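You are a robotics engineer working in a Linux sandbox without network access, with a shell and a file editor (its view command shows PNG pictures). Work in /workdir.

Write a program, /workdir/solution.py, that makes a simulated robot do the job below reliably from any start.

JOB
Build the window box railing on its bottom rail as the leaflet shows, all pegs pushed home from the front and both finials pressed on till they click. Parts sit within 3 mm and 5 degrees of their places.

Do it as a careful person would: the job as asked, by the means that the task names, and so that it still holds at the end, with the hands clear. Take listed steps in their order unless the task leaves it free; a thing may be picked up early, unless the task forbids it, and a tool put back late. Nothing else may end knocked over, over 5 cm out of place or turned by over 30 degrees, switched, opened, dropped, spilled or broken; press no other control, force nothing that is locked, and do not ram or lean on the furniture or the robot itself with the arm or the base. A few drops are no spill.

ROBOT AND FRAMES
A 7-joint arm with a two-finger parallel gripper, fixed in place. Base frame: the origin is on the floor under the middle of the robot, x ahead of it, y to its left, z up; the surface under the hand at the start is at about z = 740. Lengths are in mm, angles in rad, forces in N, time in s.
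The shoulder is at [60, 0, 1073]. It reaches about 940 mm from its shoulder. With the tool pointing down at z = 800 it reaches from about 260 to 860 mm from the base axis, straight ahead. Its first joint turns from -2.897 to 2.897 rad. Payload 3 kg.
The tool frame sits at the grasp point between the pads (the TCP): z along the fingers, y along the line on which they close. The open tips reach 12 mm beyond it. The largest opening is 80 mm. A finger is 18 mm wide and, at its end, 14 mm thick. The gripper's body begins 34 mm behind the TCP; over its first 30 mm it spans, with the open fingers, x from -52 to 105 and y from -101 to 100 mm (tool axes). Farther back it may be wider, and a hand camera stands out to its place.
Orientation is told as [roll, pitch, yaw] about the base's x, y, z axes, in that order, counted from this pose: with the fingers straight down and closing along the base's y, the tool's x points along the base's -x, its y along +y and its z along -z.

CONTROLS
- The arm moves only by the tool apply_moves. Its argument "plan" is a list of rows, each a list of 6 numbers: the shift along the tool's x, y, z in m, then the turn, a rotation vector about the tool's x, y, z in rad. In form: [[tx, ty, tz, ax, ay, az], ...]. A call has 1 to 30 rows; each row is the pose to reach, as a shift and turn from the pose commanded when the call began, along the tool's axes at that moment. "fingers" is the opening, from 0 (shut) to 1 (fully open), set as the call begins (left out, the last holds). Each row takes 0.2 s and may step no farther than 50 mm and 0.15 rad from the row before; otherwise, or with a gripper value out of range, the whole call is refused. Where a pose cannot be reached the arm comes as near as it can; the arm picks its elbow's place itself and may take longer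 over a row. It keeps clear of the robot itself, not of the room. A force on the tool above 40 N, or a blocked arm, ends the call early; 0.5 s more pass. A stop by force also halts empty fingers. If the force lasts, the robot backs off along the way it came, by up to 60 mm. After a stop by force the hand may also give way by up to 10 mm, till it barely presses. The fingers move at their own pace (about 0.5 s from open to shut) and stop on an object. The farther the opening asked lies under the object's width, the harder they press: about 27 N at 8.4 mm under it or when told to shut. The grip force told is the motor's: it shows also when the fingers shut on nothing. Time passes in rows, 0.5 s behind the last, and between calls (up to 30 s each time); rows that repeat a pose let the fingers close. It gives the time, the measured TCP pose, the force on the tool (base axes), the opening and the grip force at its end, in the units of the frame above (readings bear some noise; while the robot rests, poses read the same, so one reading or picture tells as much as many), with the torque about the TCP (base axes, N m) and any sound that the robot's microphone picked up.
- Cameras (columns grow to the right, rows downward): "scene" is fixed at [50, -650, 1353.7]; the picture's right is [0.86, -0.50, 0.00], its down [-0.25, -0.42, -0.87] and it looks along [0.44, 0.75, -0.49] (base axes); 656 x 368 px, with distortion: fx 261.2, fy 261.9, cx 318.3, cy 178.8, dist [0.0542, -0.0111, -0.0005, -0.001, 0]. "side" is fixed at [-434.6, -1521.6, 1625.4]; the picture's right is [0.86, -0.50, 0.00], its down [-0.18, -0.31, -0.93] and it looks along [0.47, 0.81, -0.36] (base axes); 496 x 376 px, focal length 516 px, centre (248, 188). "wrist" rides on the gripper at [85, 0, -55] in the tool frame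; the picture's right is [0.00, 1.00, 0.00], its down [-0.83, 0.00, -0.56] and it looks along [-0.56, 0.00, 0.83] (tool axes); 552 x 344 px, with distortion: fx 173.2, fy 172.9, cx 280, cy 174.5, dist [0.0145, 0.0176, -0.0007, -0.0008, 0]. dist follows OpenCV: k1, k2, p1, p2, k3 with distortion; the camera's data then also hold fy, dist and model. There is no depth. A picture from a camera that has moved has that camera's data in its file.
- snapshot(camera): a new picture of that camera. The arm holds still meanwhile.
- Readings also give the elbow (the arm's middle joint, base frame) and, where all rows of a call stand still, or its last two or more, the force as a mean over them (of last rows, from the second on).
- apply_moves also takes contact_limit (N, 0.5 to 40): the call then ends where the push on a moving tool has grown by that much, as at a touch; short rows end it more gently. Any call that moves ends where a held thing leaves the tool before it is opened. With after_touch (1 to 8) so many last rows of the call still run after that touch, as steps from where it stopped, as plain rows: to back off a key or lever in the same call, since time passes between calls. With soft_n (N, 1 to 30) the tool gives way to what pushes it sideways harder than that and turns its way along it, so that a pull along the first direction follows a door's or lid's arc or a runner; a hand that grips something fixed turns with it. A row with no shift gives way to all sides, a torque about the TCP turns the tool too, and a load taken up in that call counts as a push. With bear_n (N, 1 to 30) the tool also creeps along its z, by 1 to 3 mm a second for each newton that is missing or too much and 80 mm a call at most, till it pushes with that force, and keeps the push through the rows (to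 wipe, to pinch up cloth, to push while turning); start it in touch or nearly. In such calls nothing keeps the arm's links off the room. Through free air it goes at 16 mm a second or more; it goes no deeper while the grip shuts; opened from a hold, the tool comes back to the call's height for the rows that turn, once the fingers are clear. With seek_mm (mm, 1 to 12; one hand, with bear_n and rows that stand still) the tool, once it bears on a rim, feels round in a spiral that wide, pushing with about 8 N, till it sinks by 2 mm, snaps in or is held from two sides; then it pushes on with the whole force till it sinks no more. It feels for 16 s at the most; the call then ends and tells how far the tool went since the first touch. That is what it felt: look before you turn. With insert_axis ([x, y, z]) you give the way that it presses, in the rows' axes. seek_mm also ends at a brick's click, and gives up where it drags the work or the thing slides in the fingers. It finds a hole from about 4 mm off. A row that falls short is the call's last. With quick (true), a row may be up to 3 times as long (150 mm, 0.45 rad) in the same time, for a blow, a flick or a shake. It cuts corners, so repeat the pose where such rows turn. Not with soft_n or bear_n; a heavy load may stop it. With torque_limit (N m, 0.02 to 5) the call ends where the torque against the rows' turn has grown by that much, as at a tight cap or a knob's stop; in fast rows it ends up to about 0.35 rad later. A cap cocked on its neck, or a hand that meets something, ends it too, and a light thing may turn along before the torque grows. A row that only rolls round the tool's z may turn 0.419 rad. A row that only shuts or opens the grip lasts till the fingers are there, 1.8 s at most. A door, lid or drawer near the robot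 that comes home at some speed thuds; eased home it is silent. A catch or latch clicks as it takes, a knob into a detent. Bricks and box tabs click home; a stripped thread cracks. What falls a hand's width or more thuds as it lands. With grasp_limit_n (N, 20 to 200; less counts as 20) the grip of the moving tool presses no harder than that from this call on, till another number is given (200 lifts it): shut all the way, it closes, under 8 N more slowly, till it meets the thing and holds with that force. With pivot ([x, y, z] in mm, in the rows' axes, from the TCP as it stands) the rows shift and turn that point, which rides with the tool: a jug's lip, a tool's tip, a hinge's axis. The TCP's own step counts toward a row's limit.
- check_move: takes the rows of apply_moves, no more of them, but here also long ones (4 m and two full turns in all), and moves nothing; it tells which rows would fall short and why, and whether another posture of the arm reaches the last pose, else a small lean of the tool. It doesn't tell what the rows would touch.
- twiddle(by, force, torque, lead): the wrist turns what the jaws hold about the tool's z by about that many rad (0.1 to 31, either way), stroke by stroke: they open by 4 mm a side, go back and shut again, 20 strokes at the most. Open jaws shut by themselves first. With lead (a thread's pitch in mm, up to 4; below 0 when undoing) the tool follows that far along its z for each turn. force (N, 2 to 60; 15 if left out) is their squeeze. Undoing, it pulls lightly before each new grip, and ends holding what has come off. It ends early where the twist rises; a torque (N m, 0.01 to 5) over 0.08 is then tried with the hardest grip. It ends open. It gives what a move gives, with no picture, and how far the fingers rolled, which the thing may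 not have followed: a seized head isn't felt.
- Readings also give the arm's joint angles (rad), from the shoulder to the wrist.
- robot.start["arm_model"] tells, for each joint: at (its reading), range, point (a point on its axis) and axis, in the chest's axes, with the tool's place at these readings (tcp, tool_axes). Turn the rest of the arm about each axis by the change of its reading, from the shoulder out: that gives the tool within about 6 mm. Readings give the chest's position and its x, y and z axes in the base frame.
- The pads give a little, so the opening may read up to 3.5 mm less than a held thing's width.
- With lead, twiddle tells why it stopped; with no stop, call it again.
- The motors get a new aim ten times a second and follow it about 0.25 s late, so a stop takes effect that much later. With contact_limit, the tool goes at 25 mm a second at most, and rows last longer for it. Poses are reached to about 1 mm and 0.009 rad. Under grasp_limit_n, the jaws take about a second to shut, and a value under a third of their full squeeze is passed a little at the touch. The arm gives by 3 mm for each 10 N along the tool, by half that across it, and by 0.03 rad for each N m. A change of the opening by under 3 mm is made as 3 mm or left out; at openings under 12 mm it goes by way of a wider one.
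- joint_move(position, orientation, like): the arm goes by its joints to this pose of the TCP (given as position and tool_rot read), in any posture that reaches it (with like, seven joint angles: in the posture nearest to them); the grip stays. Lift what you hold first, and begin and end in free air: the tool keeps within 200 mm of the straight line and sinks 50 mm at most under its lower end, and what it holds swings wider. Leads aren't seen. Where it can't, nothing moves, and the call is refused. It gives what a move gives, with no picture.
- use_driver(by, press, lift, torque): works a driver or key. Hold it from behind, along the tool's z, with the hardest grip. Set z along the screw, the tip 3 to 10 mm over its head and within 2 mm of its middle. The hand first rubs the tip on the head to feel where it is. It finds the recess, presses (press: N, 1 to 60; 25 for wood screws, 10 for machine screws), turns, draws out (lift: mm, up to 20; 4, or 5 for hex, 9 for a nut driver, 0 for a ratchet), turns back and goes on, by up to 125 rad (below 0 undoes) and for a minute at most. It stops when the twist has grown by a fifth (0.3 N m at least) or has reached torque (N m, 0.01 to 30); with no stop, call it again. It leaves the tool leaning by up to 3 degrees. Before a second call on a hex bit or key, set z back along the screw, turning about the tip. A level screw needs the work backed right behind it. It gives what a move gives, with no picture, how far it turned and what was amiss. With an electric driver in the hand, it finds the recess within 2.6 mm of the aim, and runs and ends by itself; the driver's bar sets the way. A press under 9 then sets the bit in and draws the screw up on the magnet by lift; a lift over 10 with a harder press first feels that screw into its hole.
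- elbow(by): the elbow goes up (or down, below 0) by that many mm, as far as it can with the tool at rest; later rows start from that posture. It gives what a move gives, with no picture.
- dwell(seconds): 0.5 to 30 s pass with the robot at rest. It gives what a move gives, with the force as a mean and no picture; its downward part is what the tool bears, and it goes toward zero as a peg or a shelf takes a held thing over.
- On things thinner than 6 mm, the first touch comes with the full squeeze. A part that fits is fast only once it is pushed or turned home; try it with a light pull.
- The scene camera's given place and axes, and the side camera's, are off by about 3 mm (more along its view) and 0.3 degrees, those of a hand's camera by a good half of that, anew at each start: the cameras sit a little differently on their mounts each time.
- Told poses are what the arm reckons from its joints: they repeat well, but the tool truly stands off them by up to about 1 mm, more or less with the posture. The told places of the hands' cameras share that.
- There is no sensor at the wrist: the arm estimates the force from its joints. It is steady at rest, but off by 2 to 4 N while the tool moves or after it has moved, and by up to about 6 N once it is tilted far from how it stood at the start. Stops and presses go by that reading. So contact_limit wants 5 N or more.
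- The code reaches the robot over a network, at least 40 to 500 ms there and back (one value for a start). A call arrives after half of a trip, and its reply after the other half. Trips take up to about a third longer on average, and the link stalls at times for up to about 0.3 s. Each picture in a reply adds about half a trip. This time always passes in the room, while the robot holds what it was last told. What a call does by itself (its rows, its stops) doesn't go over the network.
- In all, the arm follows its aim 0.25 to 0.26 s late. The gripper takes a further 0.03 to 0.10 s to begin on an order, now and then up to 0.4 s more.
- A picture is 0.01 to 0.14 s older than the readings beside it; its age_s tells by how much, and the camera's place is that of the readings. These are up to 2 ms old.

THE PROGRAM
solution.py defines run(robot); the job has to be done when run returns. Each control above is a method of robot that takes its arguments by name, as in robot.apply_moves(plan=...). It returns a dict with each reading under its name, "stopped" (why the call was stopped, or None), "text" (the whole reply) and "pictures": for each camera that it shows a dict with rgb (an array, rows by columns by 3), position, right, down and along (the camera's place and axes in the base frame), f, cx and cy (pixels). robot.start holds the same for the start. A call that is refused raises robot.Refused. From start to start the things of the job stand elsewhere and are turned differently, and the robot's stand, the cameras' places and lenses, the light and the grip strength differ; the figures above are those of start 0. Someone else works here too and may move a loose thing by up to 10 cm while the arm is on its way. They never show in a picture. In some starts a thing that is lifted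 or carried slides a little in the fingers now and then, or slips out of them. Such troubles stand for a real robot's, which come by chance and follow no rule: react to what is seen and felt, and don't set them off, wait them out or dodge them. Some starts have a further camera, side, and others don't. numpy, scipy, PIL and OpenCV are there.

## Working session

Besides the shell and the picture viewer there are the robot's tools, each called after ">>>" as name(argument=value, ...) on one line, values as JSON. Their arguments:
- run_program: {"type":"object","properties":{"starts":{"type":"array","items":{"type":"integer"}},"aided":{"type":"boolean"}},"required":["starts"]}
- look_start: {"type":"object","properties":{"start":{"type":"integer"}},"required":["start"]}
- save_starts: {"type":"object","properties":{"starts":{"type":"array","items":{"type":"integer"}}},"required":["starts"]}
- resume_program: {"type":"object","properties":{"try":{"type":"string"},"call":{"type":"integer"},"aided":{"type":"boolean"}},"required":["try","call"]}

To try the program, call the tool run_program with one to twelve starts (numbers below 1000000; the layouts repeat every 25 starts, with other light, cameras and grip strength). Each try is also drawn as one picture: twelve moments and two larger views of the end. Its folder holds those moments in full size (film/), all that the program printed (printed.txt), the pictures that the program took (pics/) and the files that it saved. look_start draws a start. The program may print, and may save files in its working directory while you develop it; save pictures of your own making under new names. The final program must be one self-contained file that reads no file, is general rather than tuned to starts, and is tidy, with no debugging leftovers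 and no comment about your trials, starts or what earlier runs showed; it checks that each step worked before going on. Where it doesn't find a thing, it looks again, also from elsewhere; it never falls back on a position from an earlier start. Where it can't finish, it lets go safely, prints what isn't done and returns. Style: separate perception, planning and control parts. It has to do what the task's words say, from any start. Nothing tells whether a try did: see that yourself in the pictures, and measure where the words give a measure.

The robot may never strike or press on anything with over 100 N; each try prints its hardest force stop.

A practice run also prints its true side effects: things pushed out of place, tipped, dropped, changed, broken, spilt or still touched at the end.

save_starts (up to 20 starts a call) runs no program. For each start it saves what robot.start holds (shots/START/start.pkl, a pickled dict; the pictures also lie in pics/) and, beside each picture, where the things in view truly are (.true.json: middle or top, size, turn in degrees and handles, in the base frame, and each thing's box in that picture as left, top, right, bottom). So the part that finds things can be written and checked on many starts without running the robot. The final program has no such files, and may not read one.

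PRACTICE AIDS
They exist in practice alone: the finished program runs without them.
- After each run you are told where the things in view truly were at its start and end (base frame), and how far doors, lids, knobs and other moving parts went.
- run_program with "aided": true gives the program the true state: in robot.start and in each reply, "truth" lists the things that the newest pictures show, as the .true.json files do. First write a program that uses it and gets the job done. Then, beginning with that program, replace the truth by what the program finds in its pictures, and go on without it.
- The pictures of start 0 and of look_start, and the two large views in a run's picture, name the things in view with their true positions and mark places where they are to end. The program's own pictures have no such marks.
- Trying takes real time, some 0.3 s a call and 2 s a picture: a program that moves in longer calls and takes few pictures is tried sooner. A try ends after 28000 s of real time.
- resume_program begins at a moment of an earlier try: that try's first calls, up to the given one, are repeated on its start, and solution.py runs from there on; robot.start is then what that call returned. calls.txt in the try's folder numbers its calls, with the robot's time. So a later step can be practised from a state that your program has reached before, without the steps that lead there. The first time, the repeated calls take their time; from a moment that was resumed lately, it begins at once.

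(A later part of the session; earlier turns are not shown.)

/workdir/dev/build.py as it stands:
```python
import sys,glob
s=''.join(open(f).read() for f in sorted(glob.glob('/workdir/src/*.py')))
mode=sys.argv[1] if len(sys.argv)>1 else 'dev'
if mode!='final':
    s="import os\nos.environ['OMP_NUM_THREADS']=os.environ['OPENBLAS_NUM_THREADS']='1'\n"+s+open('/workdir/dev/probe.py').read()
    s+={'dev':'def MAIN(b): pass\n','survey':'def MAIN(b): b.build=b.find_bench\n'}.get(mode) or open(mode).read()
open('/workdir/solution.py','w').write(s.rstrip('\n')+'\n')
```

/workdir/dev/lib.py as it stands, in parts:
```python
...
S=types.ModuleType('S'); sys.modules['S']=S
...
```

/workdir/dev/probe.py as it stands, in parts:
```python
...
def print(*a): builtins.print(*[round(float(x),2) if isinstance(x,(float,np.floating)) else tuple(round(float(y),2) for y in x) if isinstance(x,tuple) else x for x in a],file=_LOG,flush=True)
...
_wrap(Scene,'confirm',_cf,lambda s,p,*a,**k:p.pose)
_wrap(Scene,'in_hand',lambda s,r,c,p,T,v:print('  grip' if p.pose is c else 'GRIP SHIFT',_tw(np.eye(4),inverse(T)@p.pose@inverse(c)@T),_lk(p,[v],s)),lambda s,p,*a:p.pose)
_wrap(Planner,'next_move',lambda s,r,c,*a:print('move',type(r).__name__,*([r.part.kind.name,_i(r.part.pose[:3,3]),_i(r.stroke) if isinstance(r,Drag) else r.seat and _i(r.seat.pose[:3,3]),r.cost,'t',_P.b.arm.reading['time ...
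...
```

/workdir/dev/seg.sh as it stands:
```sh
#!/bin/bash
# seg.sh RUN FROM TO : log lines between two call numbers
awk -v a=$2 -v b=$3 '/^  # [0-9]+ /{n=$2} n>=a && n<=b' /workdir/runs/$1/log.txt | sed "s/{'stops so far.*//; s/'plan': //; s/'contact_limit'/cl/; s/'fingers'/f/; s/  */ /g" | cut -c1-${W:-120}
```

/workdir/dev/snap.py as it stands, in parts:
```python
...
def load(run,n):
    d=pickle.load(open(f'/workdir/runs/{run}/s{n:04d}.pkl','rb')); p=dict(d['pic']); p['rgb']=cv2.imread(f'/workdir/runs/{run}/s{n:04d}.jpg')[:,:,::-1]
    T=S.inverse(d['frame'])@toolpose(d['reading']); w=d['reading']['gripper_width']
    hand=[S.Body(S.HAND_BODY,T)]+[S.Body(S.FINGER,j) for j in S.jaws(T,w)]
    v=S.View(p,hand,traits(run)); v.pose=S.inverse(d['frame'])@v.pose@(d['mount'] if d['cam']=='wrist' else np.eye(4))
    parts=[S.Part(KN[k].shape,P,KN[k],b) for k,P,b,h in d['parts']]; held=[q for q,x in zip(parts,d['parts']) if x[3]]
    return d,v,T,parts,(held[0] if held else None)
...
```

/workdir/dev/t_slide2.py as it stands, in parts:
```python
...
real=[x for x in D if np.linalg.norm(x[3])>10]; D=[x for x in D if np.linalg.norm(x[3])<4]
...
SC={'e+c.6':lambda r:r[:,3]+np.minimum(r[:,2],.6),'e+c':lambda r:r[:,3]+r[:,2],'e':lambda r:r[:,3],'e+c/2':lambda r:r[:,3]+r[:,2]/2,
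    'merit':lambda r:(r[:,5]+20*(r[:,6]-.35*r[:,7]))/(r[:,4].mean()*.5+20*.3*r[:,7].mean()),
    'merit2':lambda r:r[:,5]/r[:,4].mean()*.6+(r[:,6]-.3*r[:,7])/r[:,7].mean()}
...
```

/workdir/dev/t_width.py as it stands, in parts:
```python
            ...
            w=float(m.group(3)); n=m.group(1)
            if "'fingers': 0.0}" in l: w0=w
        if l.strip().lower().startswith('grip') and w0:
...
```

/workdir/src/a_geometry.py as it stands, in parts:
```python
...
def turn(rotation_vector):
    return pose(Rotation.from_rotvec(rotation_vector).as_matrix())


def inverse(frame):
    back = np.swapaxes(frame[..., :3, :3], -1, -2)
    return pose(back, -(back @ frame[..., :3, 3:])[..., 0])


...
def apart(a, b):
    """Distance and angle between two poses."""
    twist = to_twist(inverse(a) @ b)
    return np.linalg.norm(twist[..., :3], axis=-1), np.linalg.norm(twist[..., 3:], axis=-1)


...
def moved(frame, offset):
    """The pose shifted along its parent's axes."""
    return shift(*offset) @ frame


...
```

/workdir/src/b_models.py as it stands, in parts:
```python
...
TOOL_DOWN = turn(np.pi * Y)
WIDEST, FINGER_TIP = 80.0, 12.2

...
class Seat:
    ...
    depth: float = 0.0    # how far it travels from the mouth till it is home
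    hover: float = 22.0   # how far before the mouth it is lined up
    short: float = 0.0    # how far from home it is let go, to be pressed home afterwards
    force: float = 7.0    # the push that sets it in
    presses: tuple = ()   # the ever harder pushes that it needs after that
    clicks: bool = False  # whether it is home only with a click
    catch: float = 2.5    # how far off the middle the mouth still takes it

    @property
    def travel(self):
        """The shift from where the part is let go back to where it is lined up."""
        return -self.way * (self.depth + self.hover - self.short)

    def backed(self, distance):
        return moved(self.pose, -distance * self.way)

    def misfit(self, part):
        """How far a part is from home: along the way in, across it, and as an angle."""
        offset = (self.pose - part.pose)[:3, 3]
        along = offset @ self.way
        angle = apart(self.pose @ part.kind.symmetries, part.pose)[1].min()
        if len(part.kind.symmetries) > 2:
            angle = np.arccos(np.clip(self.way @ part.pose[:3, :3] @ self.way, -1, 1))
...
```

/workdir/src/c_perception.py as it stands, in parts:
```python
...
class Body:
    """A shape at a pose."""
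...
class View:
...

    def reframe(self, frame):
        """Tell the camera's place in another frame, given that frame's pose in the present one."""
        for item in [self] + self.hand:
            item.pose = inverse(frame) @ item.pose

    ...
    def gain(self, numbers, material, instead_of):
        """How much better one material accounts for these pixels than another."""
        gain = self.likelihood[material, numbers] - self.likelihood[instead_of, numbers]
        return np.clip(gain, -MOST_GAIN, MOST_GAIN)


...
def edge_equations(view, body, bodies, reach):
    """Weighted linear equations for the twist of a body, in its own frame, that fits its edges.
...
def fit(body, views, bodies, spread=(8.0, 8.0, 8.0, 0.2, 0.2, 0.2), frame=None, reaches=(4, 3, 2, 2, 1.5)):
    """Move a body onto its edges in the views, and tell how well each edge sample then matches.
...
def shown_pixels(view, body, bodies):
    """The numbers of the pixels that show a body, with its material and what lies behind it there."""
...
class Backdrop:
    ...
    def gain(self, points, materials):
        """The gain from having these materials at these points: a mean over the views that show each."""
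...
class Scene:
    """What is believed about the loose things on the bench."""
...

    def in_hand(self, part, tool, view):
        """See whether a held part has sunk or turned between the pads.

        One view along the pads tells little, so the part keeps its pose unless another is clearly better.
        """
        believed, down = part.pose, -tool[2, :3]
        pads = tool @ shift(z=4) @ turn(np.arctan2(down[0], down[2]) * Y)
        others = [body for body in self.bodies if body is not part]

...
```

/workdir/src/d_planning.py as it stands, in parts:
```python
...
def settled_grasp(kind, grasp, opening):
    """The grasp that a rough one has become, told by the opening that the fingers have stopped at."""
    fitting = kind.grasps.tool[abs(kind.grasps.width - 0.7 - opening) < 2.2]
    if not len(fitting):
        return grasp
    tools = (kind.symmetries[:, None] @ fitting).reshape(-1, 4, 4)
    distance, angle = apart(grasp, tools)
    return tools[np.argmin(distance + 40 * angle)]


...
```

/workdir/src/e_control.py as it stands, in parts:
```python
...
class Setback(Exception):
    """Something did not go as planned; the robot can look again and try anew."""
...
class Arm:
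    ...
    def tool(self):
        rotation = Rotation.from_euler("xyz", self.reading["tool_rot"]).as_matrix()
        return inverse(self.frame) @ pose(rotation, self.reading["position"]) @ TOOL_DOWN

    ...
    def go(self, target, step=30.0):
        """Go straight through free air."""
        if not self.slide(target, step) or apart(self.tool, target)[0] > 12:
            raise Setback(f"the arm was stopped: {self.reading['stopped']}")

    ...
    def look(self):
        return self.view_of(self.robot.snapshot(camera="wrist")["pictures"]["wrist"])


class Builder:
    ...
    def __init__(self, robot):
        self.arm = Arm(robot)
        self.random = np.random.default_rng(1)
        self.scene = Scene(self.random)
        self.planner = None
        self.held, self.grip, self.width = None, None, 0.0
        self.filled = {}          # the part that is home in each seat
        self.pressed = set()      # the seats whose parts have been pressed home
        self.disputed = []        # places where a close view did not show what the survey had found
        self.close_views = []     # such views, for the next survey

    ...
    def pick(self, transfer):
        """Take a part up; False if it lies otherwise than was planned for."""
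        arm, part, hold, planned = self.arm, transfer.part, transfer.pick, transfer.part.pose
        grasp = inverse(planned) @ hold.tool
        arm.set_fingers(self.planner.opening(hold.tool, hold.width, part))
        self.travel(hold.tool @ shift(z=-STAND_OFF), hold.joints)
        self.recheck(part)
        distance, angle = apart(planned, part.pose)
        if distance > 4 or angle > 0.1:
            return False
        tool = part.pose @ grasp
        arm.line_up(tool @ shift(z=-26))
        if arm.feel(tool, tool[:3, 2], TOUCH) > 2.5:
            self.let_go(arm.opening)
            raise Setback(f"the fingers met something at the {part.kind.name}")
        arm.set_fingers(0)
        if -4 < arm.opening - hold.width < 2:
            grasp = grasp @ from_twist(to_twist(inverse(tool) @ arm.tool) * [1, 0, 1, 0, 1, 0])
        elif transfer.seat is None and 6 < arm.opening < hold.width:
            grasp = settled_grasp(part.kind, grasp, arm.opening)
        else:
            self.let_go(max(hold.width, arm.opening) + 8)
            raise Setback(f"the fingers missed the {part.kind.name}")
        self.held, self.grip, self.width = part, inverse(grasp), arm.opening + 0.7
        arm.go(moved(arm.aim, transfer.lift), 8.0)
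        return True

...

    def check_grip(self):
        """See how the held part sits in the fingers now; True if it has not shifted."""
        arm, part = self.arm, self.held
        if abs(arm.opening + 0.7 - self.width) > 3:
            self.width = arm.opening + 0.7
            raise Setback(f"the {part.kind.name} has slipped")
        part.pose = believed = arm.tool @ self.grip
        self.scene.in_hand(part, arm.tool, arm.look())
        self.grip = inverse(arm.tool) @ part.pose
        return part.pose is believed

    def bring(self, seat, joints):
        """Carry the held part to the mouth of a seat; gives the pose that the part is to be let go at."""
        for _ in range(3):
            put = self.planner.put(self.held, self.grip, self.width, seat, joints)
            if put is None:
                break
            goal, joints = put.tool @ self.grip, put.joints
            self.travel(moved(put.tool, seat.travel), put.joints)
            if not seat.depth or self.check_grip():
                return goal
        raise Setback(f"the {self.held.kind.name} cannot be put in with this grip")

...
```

```bash
cd /workdir/dev; cat >> t_slide2.py <<'EOF'
f=SC['merit2']
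print(real[2][:3]); print(np.c_[real[2][4][8:],f(real[2][4])[8:]])
for run,n,k,err,r in D:
    s=f(r); far=(r[:,1]>3.5)&(r[:,0]>0)
    if far.any() and s[far].max()-s[8]>0.14: print(run,n,k,err,r[far][s[far].argmax()],r[8])
EOF
python t_slide2.py | tail -19; python snap.py 017_start44 226 017 2>/dev/null; python snap.py 017_start44 226
```

```text
  finial 86 false gain top [0.2  0.16 0.1 ] true gain pct 1,5,20 [0.28 0.45 0.59] err>2.5 0.047
  top 41 false gain top [0.45 0.36 0.12] true gain pct 1,5,20 [0.51 0.73 0.99] err>2.5 0.073
  real [(0.9, 0.99), (-0.6, 0.77), (-16.7, 0.03), (0.6, 0.66), (2.0, 0.8), (0.8, 0.72), (0.1, 0.58), (-0.3, 0.73)]
('017_start7', 47, 'post')
[[    0.       0.32     0.8      0.57  2172.     170.22    32.75    60.       0.23]
 [    3.       1.69     0.95     0.53  2092.     522.58    27.72    57.       0.26]
 [    6.       6.27     0.68     0.44  2280.     565.58    25.23    65.       0.2 ]
 [    9.       9.09     0.47     0.37  2384.     636.99    22.43    65.       0.19]
 [   12.      12.26     0.19     0.24  2485.     227.35    13.82    66.      -0.02]
 [   15.      14.86     0.17     0.26  2573.    -143.39    17.76    74.      -0.09]
 [   18.      18.1      0.34     0.15  2923.    -750.88    10.26    77.      -0.34]
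 [   21.      20.91     0.43     0.15  3155.   -1465.94     9.89    74.      -0.5 ]
 [   24.      23.7      0.44     0.13  3034.   -1608.94    10.23    86.      -0.57]
 [   27.      26.14     0.25     0.13  2906.   -1893.54     9.03    86.      -0.65]
 [   30.      30.07    -0.25     0.1   2756.   -2493.25     6.82    79.      -0.79]]
017_start1 427 finial [ 2.43  1.12 -2.13] [   6.      5.14    1.      0.66 3601.   3566.49   49.01   81.  ] [   0.      0.11    0.98    0.49 4007.   3909.19   32.46   83.  ]
017_start6 332 top rail [-0.23 -0.9  -1.1 ] [    3.       3.6      0.96     0.5  36153.   35956.68    12.32    24.  ] [    0.      -0.79     0.87     0.2  38585.   34340.19     3.34    22.  ]
012_start8 654 finial [ 1.43 -0.59  0.51] [   6.      6.01    0.93    0.45 2890.   2655.9     9.56   20.  ] [   0.      0.38    0.8     0.36 3135.   2414.82    6.1    19.  ]
012_start17 473 top rail [-1.14 -1.17  0.17] [    3.       3.76     0.63     0.44 37644.   29631.66    11.17    26.  ] [    0.       0.22     0.55     0.04 39642.   26785.9      0.85    26.  ]
```

View /workdir/v/a.png

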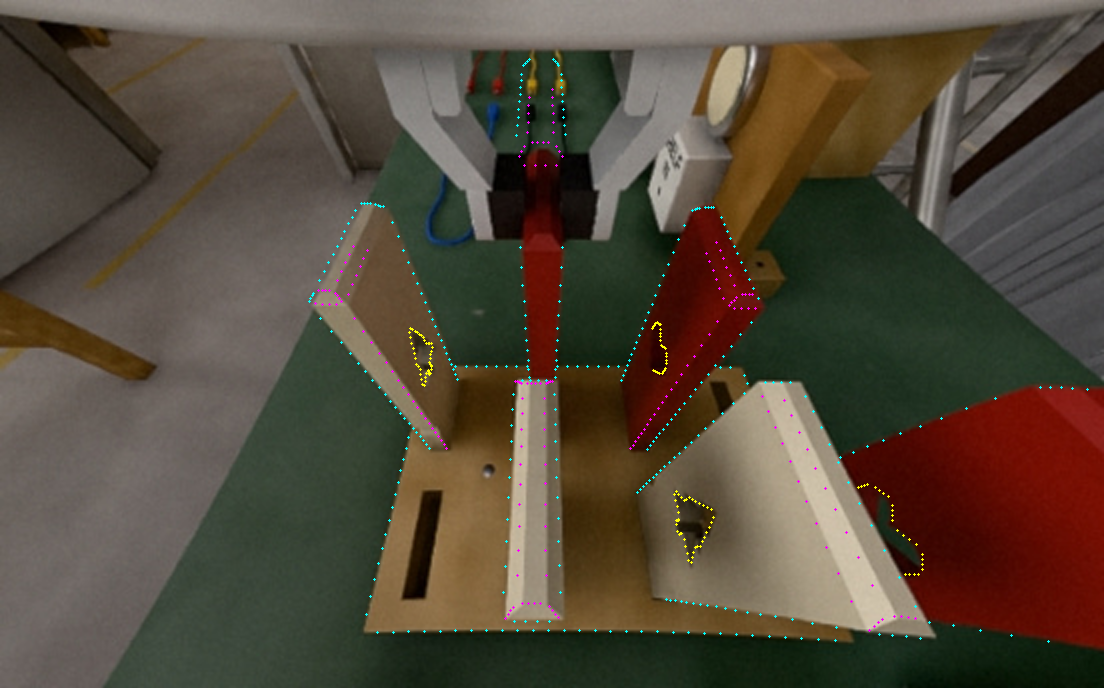

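```bash
cd /workdir; cat > dev/sub.py <<'EOF'
def sub(f,a,b):
    f={'a':'a_geometry','b':'b_models','c':'c_perception','d':'d_planning','e':'e_control'}.get(f,f); f=f if '/' in f else f'/workdir/src/{f}.py'
    s=open(f).read(); assert s.count(a)==1,(f,a,s.count(a)); open(f,'w').write(s.replace(a,b))
def cut(f,a,z,b):
    """replace from a up to (not including) z; z=None: to the end"""
    f={'a':'a_geometry','b':'b_models','c':'c_perception','d':'d_planning','e':'e_control'}.get(f,f); f=f if '/' in f else f'/workdir/src/{f}.py'
    s=open(f).read(); assert s.count(a)==1,(f,a,s.count(a)); i=s.index(a); j=len(s) if z is None else s.index(z,i+1); open(f,'w').write(s[:i]+b+s[j:])
EOF
PYTHONPATH=dev python - <<'EOF'
from sub import *
cut('c','    def in_hand(self, part, tool, view):',None,'''    def in_hand(self, part, tool, view, slants, margin):
        """See whether a held part has slid between the pads; it keeps its pose unless another is better by a margin.

        slants tells, as angles from the tool's z toward its x, the ways that have been downward of late.
        """
        others, trials, figures = [body for body in self.bodies if body is not part], [], []
        for slant, depth in itertools.product(slants, range(0, 31, 3)):
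            pads = tool @ turn(slant * Y)
            trials.append(trial := Body(part.shape, moved(part.pose, depth * pads[:3, 2])))
            fit(trial, [view], others, (0.5, 0.6, 1.0, 0.005, 0.008, 0.005), pads, (3, 2, 1.5))
            gains = np.minimum(view.gain(*shown_pixels(view, trial, others)), 1.0)
            match = edge_equations(view, trial, others, 2.0)[2]
            figures.append((gains.sum(), len(gains), (match - 0.3).sum(), len(match)))
        colour, area, edges, length = np.transpose(figures)
        scores = 0.6 * colour / (area.mean() + 1) + edges / (length.mean() + 1)
        best = trials[scores.argmax()].pose
        if scores.max() > scores[0] + margin and apart(best, part.pose)[0] > 4.5:
            part.pose = best


''')
cut('e','    def check_grip(self):','    def bring(','''    def check_grip(self):
        """See whether the held part has slid in the fingers, and if so raise it again; True if it has not."""
        arm, part, narrowing = self.arm, self.held, self.width - PAD_GIVE - self.arm.opening
        if abs(narrowing) > 3:
            self.width = arm.opening + PAD_GIVE
            raise Setback(f"the {part.kind.name} has slipped")
        slants = np.linspace(arm.slant, self.slant, 1 + int(abs(arm.slant - self.slant) / 0.25))
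        part.pose = believed = arm.tool @ self.grip
        self.scene.in_hand(part, arm.tool, arm.look(), slants, 0.12 if narrowing > 0.45 else 0.25)
        self.grip, self.slant = inverse(arm.tool) @ part.pose, arm.slant
        if part.pose is not believed:
            arm.go(moved(arm.aim, max((believed - part.pose)[2, 3], 0.0) * Z), 8.0)
        return part.pose is believed

''')
sub('e','''        self.held, self.grip, self.width = part, inverse(grasp), arm.opening + 0.7
''','''        self.held, self.grip, self.width, self.slant = part, inverse(grasp), arm.opening + PAD_GIVE, arm.slant
''')
sub('e','''        self.held, self.grip, self.width = None, None, 0.0
''','''        self.held, self.grip = None, None   # the part in the fingers, and its pose in the tool's frame
        self.width, self.slant = 0.0, 0.0   # its width there, and the tool's slant when it was last seen
''')
sub('e','''    def reframe(self, frame):
        self.frame, self.aim''','''    @property
    def slant(self):
        """The angle from the tool's z toward its x that points most nearly down."""
        return np.arctan2(-self.tool[2, 0], -self.tool[2, 2])

    def reframe(self, frame):
        self.frame, self.aim''')
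sub('b','WIDEST, FINGER_TIP = 80.0, 12.2','WIDEST, FINGER_TIP, PAD_GIVE = 80.0, 12.2, 0.7')
sub('d','kind.grasps.width - 0.7 - opening','kind.grasps.width - PAD_GIVE - opening')
sub('/workdir/dev/probe.py',"lambda s,r,c,p,T,v:print('  grip'","lambda s,r,c,p,T,v,*a:print('  grip'")
EOF
for r in 6 42; do grep -n -B7 -A4 'force on the tool\|stops so far.*1, ' runs/017_start$r/log.txt | head -13 | sed "s/{'stops so far.*//; s/'plan': //; s/'contact_limit'/cl/; s/'fingers'/f/; s/  */ /g" | cut -c1-160; echo; done
```

```text
649-inspected [('pos', 1.2, 0.7, 0.4), ('hea', -1.3, 0.8, 2.4), ('hea', -1.4, 0.6, 1.8), ('fir', -1.2, 0.1, 0.2), ('top', 1.2, 0.4, 0.1), ('fin', 0.5, 0.3, 3.5)
650- # 517 apply 1030.0 {1, f: 0.0} [-126.3 141.4 294.6] F [2. 0. 2.] w 0.0 
651- # 518 joint 1032.5 {} [-77.6 206.9 217.5] F [0. 0. 2.] w 0.0 0.03 
652- # 519 apply 1034.8 {7} [-77.2 207.6 64.4] F [ 1. -1. 1.] w 0.0 
653- # 520 apply 1036.1 {2} [-67.7 200.8 48.2] F [ 0. -0. 2.] w 0.0 
654- # 521 apply 1039.6 {18, cl: 18} [-54.4 202.1 47.3] F [-3. -0. 2.] w 0.0 stopped in row 13: 
655- # 522 apply 1042.4 {11, cl: 30} [-54.4 205.9 47. ] F [-3. -0. 3.] w 0.0 stopped in row 9: 
656: # 523 apply 1045.2 {11, cl: 40} [-54.2 208.4 46.1] F [-6. -0. 2.] w 0.0 stopped in row 10: the force on the tool passed its limit at 41 N (the readings are
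657: # 524 apply 1046.5 {2} [-66.5 202.9 47.5] F [1. 1. 2.] w 0.0 
658: # 525 apply 1048.2 {4} [-91.1 217.1 88.3] F [ 1. -1. 1.] w 0.0 
659: # 526 apply 1049.5 {1, f: 0.5} [-91.7 217. 88.7] F [ 0. -2. 1.] w 40.2 
660- # 527 snap
661- confirm peg True [ 0.9 0.2 1.2 0.1 0.7 -0.1] 1.00 0.85 299

190- # 159 snap
191- confirm peg True [-0.9 -0.1 -1.1 -0.1 -1.7 -0. ] 1.00 0.93 541
192- # 160 apply 294.3 {1, f: 0.0} [ -75.5 -209.3 97. ] F [ 1. 1. -1.] w 0.0 
193- # 161 joint 295.9 {} [ -77.3 -210. 84.9] F [ 0. -1. -1.] w 0.0 0.02 
194- # 162 apply 296.9 {2} [ -94.3 -209.5 68.6] F [ 2. 0. -1.] w 0.0 
195- # 163 apply 297.9 {2} [ -87.7 -209.4 49.6] F [-0. -0. 0.] w 0.0 
196- # 164 apply 303.1 {26, cl: 18} [ -54.7 -210.3 50.4] F [-8. 2. 2.] w 0.0 stopped in row 23: 
197: # 165 apply 306.0 {10, cl: 30} [ -54. -211.1 50.9] F [-9. -0. 2.] w 0.0 stopped in row 10: the force on the tool passed its limit at 42 N (the readings are
198: # 166 apply 307.6 {5} [ -85.7 -210.2 51.1] F [ 1. 0. -1.] w 0.0 
199: # 167 apply 309.0 {4} [-102.9 -210.8 97.3] F [ 1. -0. -1.] w 0.0 
200: # 168 apply 310.0 {1, f: 0.5} [-102.8 -210.8 97.4] F [ 1. -0. -1.] w 40.0 
201- # 169 snap
202- confirm peg True [ 0.3 -0.9 0.8 -0.2 1. -0. ] 1.00 0.95 292
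```

```bash
cd /workdir; for r in runs/01[027]_start*; do echo -n "$(basename $r): "; grep -h "snap'\|click" $r/log.txt | sed -n "s/.*contact_limit': \([0-9.]*\).*/\1/p" | tr '\n' ' '; echo -n ' | '; done; echo; dev/seg.sh 017_start39 380 394 | grep -v joint; grep UPDATE runs/017_start39/log.txt | cut -c1-700 | tail -2
```

```text
010_start12: 18 8.0  | 010_start13: 18 8.0  | 010_start14: 18 18  | 010_start15: 28 18  | 010_start16: 18 28  | 010_start17:  | 010_start18: 14 18  | 010_start19:  | 012_start0: 18 18  | 012_start17: 18 8.0  | 012_start19: 28 18  | 012_start2: 18 18  | 012_start20: 18 18  | 012_start21: 18 18  | 012_start22:  | 012_start23: 28 18  | 012_start24: 18 18  | 012_start4: 18 8.0  | 012_start5: 8.0 18  | 012_start8: 18 18  | 017_start1: 18 18  | 017_start10: 8.0 18  | 017_start11: 18 18  | 017_start22: 18 18  | 017_start27: 18 18  | 017_start3: 8.0 18  | 017_start39: 18 8.0  | 017_start42: 18 18  | 017_start44: 8.0 18  | 017_start6: 18 8.0  | 017_start7: 18 18  | 017_start9: 8.0 18  | 
 # 380 apply 755.6 {10, cl: 8.0} [-52.3 199.6 203.2] F [0. 1. 1.] w 14.6 
 inserted 0.0 calls 2
 # 381 apply 757.3 {1, f: 0.37} [-52.4 199.7 203.2] F [0. 1. 1.] w 29.6 
 # 382 apply 759.3 {6} [-43.8 199.6 252.3] F [ 1. -0. 1.] w 29.6 
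 # 383 snap
 confirm peg True [-0.6 -0.2 -0.8 0.1 -0. 0.2] 1.00 0.90 742
 # 384 apply 761.5 {1, f: 0.0} [-43.8 199.3 252.4] F [ 1. -0. 1.] w 0.0 
 # 386 apply 764.6 {2} [-84.9 199.3 227.8] F [2. 0. 1.] w 0.0 
 # 387 apply 766.0 {2} [-81.4 200.2 208. ] F [0. 2. 1.] w 0.0 
 # 388 apply 771.6 {26, cl: 18} [-45.8 201.3 207.2] F [-2. 1. 1.] w 0.0 stopped in row 24: 
 # 389 apply 774.4 {8, cl: 30} [-45.5 203.8 205.3] F [-5. 1. 1.] w 0.0 stopped in row 8: 
 # 390 apply 776.2 {5} [-78.5 199.7 208.5] F [1. 1. 0.] w 0.0 
 # 391 apply 777.9 {4} [-87.7 199.7 257.9] F [1. 0. 0.] w 0.0 
 # 392 apply 779.1 {1, f: 0.5} [-87.4 199.5 258.1] F [1. 0. 0.] w 40.1 
 # 393 snap
 confirm peg True [ 0.6 0.4 0.8 -0. 0.5 -0.9] 1.00 0.94 326
 pressed (-0.63, 0.21, 0.01) True
move NoneType
SETBACK no peg can be brought in # 393
UPDATE [('hear', [30, 300, 84]), ('fir ', [-30, 300, 84]), ('fir ', [-90, 300, 84]), ('hear', [-150, 300, 84]), ('fir ', [-150, 370, 85]), ('hear', [-90, 370, 83]), ('hear', [-30, 371, 84]), ('top ', [-155, 0, 27]), ('post', [-117, -282, 41]), ('post', [-249, -290, 17]), ('fini', [-161, -371, 24]), ('fini', [-186, -286, 16]), ('peg', [-62, -317, 21]), ('peg', [-62, -353, 21]), ('peg', [-62, -389, 21]), ('leaf', [181, -5, 0])] missing ['peg']
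UPDATE [('fini', [-161, -371, 24]), ('fini', [-186, -286, 16]), ('leaf', [208, 4, 0]), ('peg', [-88, -276, 16])] missing []
```

```bash
cd /workdir; grep -h -B2 -A1 'FOLLOW False' runs/017_start*/log.txt | grep -v '^--' | sed "s/{'stops so far.*//; s/'plan': //; s/'contact_limit'/cl/; s/'fingers'/f/; s/  */ /g; s/F \[[^]]*\]//" | cut -c1-200 | awk '{printf "%s%s",$0,(NR%4?" |":"\n")}'
```

```text
 # 151 apply 357.5 {1, f: 0.3} [-100.5 -191.5 97.5]  w 24.0  | # 152 apply 359.9 {5} [ -97. -191.4 217.7]  w 24.0  |FOLLOW False # 152 | # 153 joint 363.5 {} [-71.7 177.1 234.8]  w 24.0 0.0 
 # 110 apply 210.0 {1, f: 0.31} [-102. 179.1 92.1]  w 24.1  | # 111 apply 213.0 {5} [-98.4 178.8 212.2]  w 24.1  |FOLLOW False # 111 | # 112 apply 214.1 {1} [-79. 178. 228.7]  w 24.1 
 # 226 joint 389.3 {} [-115.3 -347.6 235.5]  w 23.7 0.02  | # 227 joint 391.2 {} [-107.9 -363.2 231.1]  w 23.7 0.6  |FOLLOW False # 227 | # 228 joint 393.4 {} [ 43.2 -370.9 227. ]  w 23.7 0.02 
 # 217 apply 431.3 {1, f: 0.3} [-100.9 -208.5 96.8]  w 24.0  | # 218 apply 433.4 {5} [ -96.8 -207.3 217.5]  w 24.0  |FOLLOW False # 218 | # 219 joint 436.0 {} [-108.4 56.2 241. ]  w 24.0 0.14 
 # 87 joint_move REFUSED it found no way there; nothing moved FROM [0.182, -0.145, 0.656, 2.747, 2.044, -0.408, 0.028] TO [0.24, -0.046, 0.578, 2.818, 1.275, -0.055, -0.073] |SETBACK a move was refused: it found no way there; nothing moved # 87 |FOLLOW False # 87 | # 88 joint 183.6 {} [-78.2 -10.4 190.5]  w 21.7 0.02 
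 # 91 joint 189.9 {} [-176.1 93.3 142.2]  w 21.7 0.2  | # 92 joint 191.9 {} [-154.2 154.1 234.9]  w 21.7 0.41  |FOLLOW False # 92 | # 93 joint 194.2 {} [-25.7 200.3 269.1]  w 21.7 0.04 
 # 163 joint 361.0 {} [ 15.1 119.2 241.9]  w 25.1 0.02  | # 164 joint 363.7 {} [ 93.9 -127.3 255.2]  w 25.1 0.34  |FOLLOW False # 164 | # 165 joint 365.8 {} [ -14.7 -286. 248.3]  w 25.1 0.01 
 # 91 joint 164.4 {} [ 34.6 -376.1 331.4]  w 47.2 0.22  | # 92 joint 166.4 {} [-103. -356.4 221.5]  w 47.2 0.52  |FOLLOW False # 92 | # 93 joint 168.2 {} [-258.6 -218.3 67. ]  w 47.2 0.05 
 # 67 joint 151.6 {} [-48.8 6.4 274.2]  w 46.0 0.25  | # 68 joint 153.6 {} [-76.7 0.5 224.3]  w 46.0 0.4  |FOLLOW False # 68 | # 69 joint 156.1 {} [-59.8 -60. 97.7]  w 46.0 0.02 
 # 80 joint_move REFUSED it found no way there; nothing moved FROM [1.34, 0.056, -0.737, 2.613, -0.777, 0.972, 0.929] TO [2.139, 0.168, -1.692, 2.844, -1.552, 0.754, 0.533] |SETBACK a move was refused: it found no way there; nothing moved # 80 |FOLLOW False # 80 | # 81 joint 174.7 {} [-118.3 -102.6 174.7]  w 33.5 0.09 
 # 163 joint 291.9 {} [-153.4 -69.3 235.5]  w 23.9 0.03  | # 164 joint 293.8 {} [-174.7 121.3 238.2]  w 23.9 0.31  |FOLLOW False # 164 | # 165 joint 295.8 {} [-150.8 299.2 213.2]  w 23.9 0.05 
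```

```bash
cd /workdir; python dev/build.py dev; cd dev; cat > t_hand5.py <<'EOF'
from snap import *
for run,n in (('017_start22',63),('017_start22',68),('017_start44',226),('017_start7',42),('017_start1',161),('012_start19',291)):
    d,v,T,parts,held=load(run,n); sc=S.Scene(None); sc.parts=parts; b=held.pose
    sl=np.arctan2(-T[2,0],-T[2,2]); s0=0.35 if n==68 else sl
    import time; t=time.time()
    sc.in_hand(held,T,v,np.linspace(sl,s0,1+int(abs(sl-s0)/.25)),0.25)
    print(run,n,round(sl,2),((held.pose-b)[:3,3]@T[:3,:3]).round(1),round(time.time()-t,1))
EOF
OMP_NUM_THREADS=1 python t_hand5.py
```

```text
017_start22 63 0.36 [ 9.5  0.3 21.7] 0.3
017_start22 68 -1.22 [ 8.2  0.8 22.5] 2.1
017_start44 226 0.01 [ 0.9 -0.2 21.4] 0.2
017_start7 42 0.15 [0. 0. 0.] 0.3
017_start1 161 0.0 [ 0.8  0.1 23. ] 0.2
012_start19 291 0.01 [-0.  -0.6 18.3] 0.2
```

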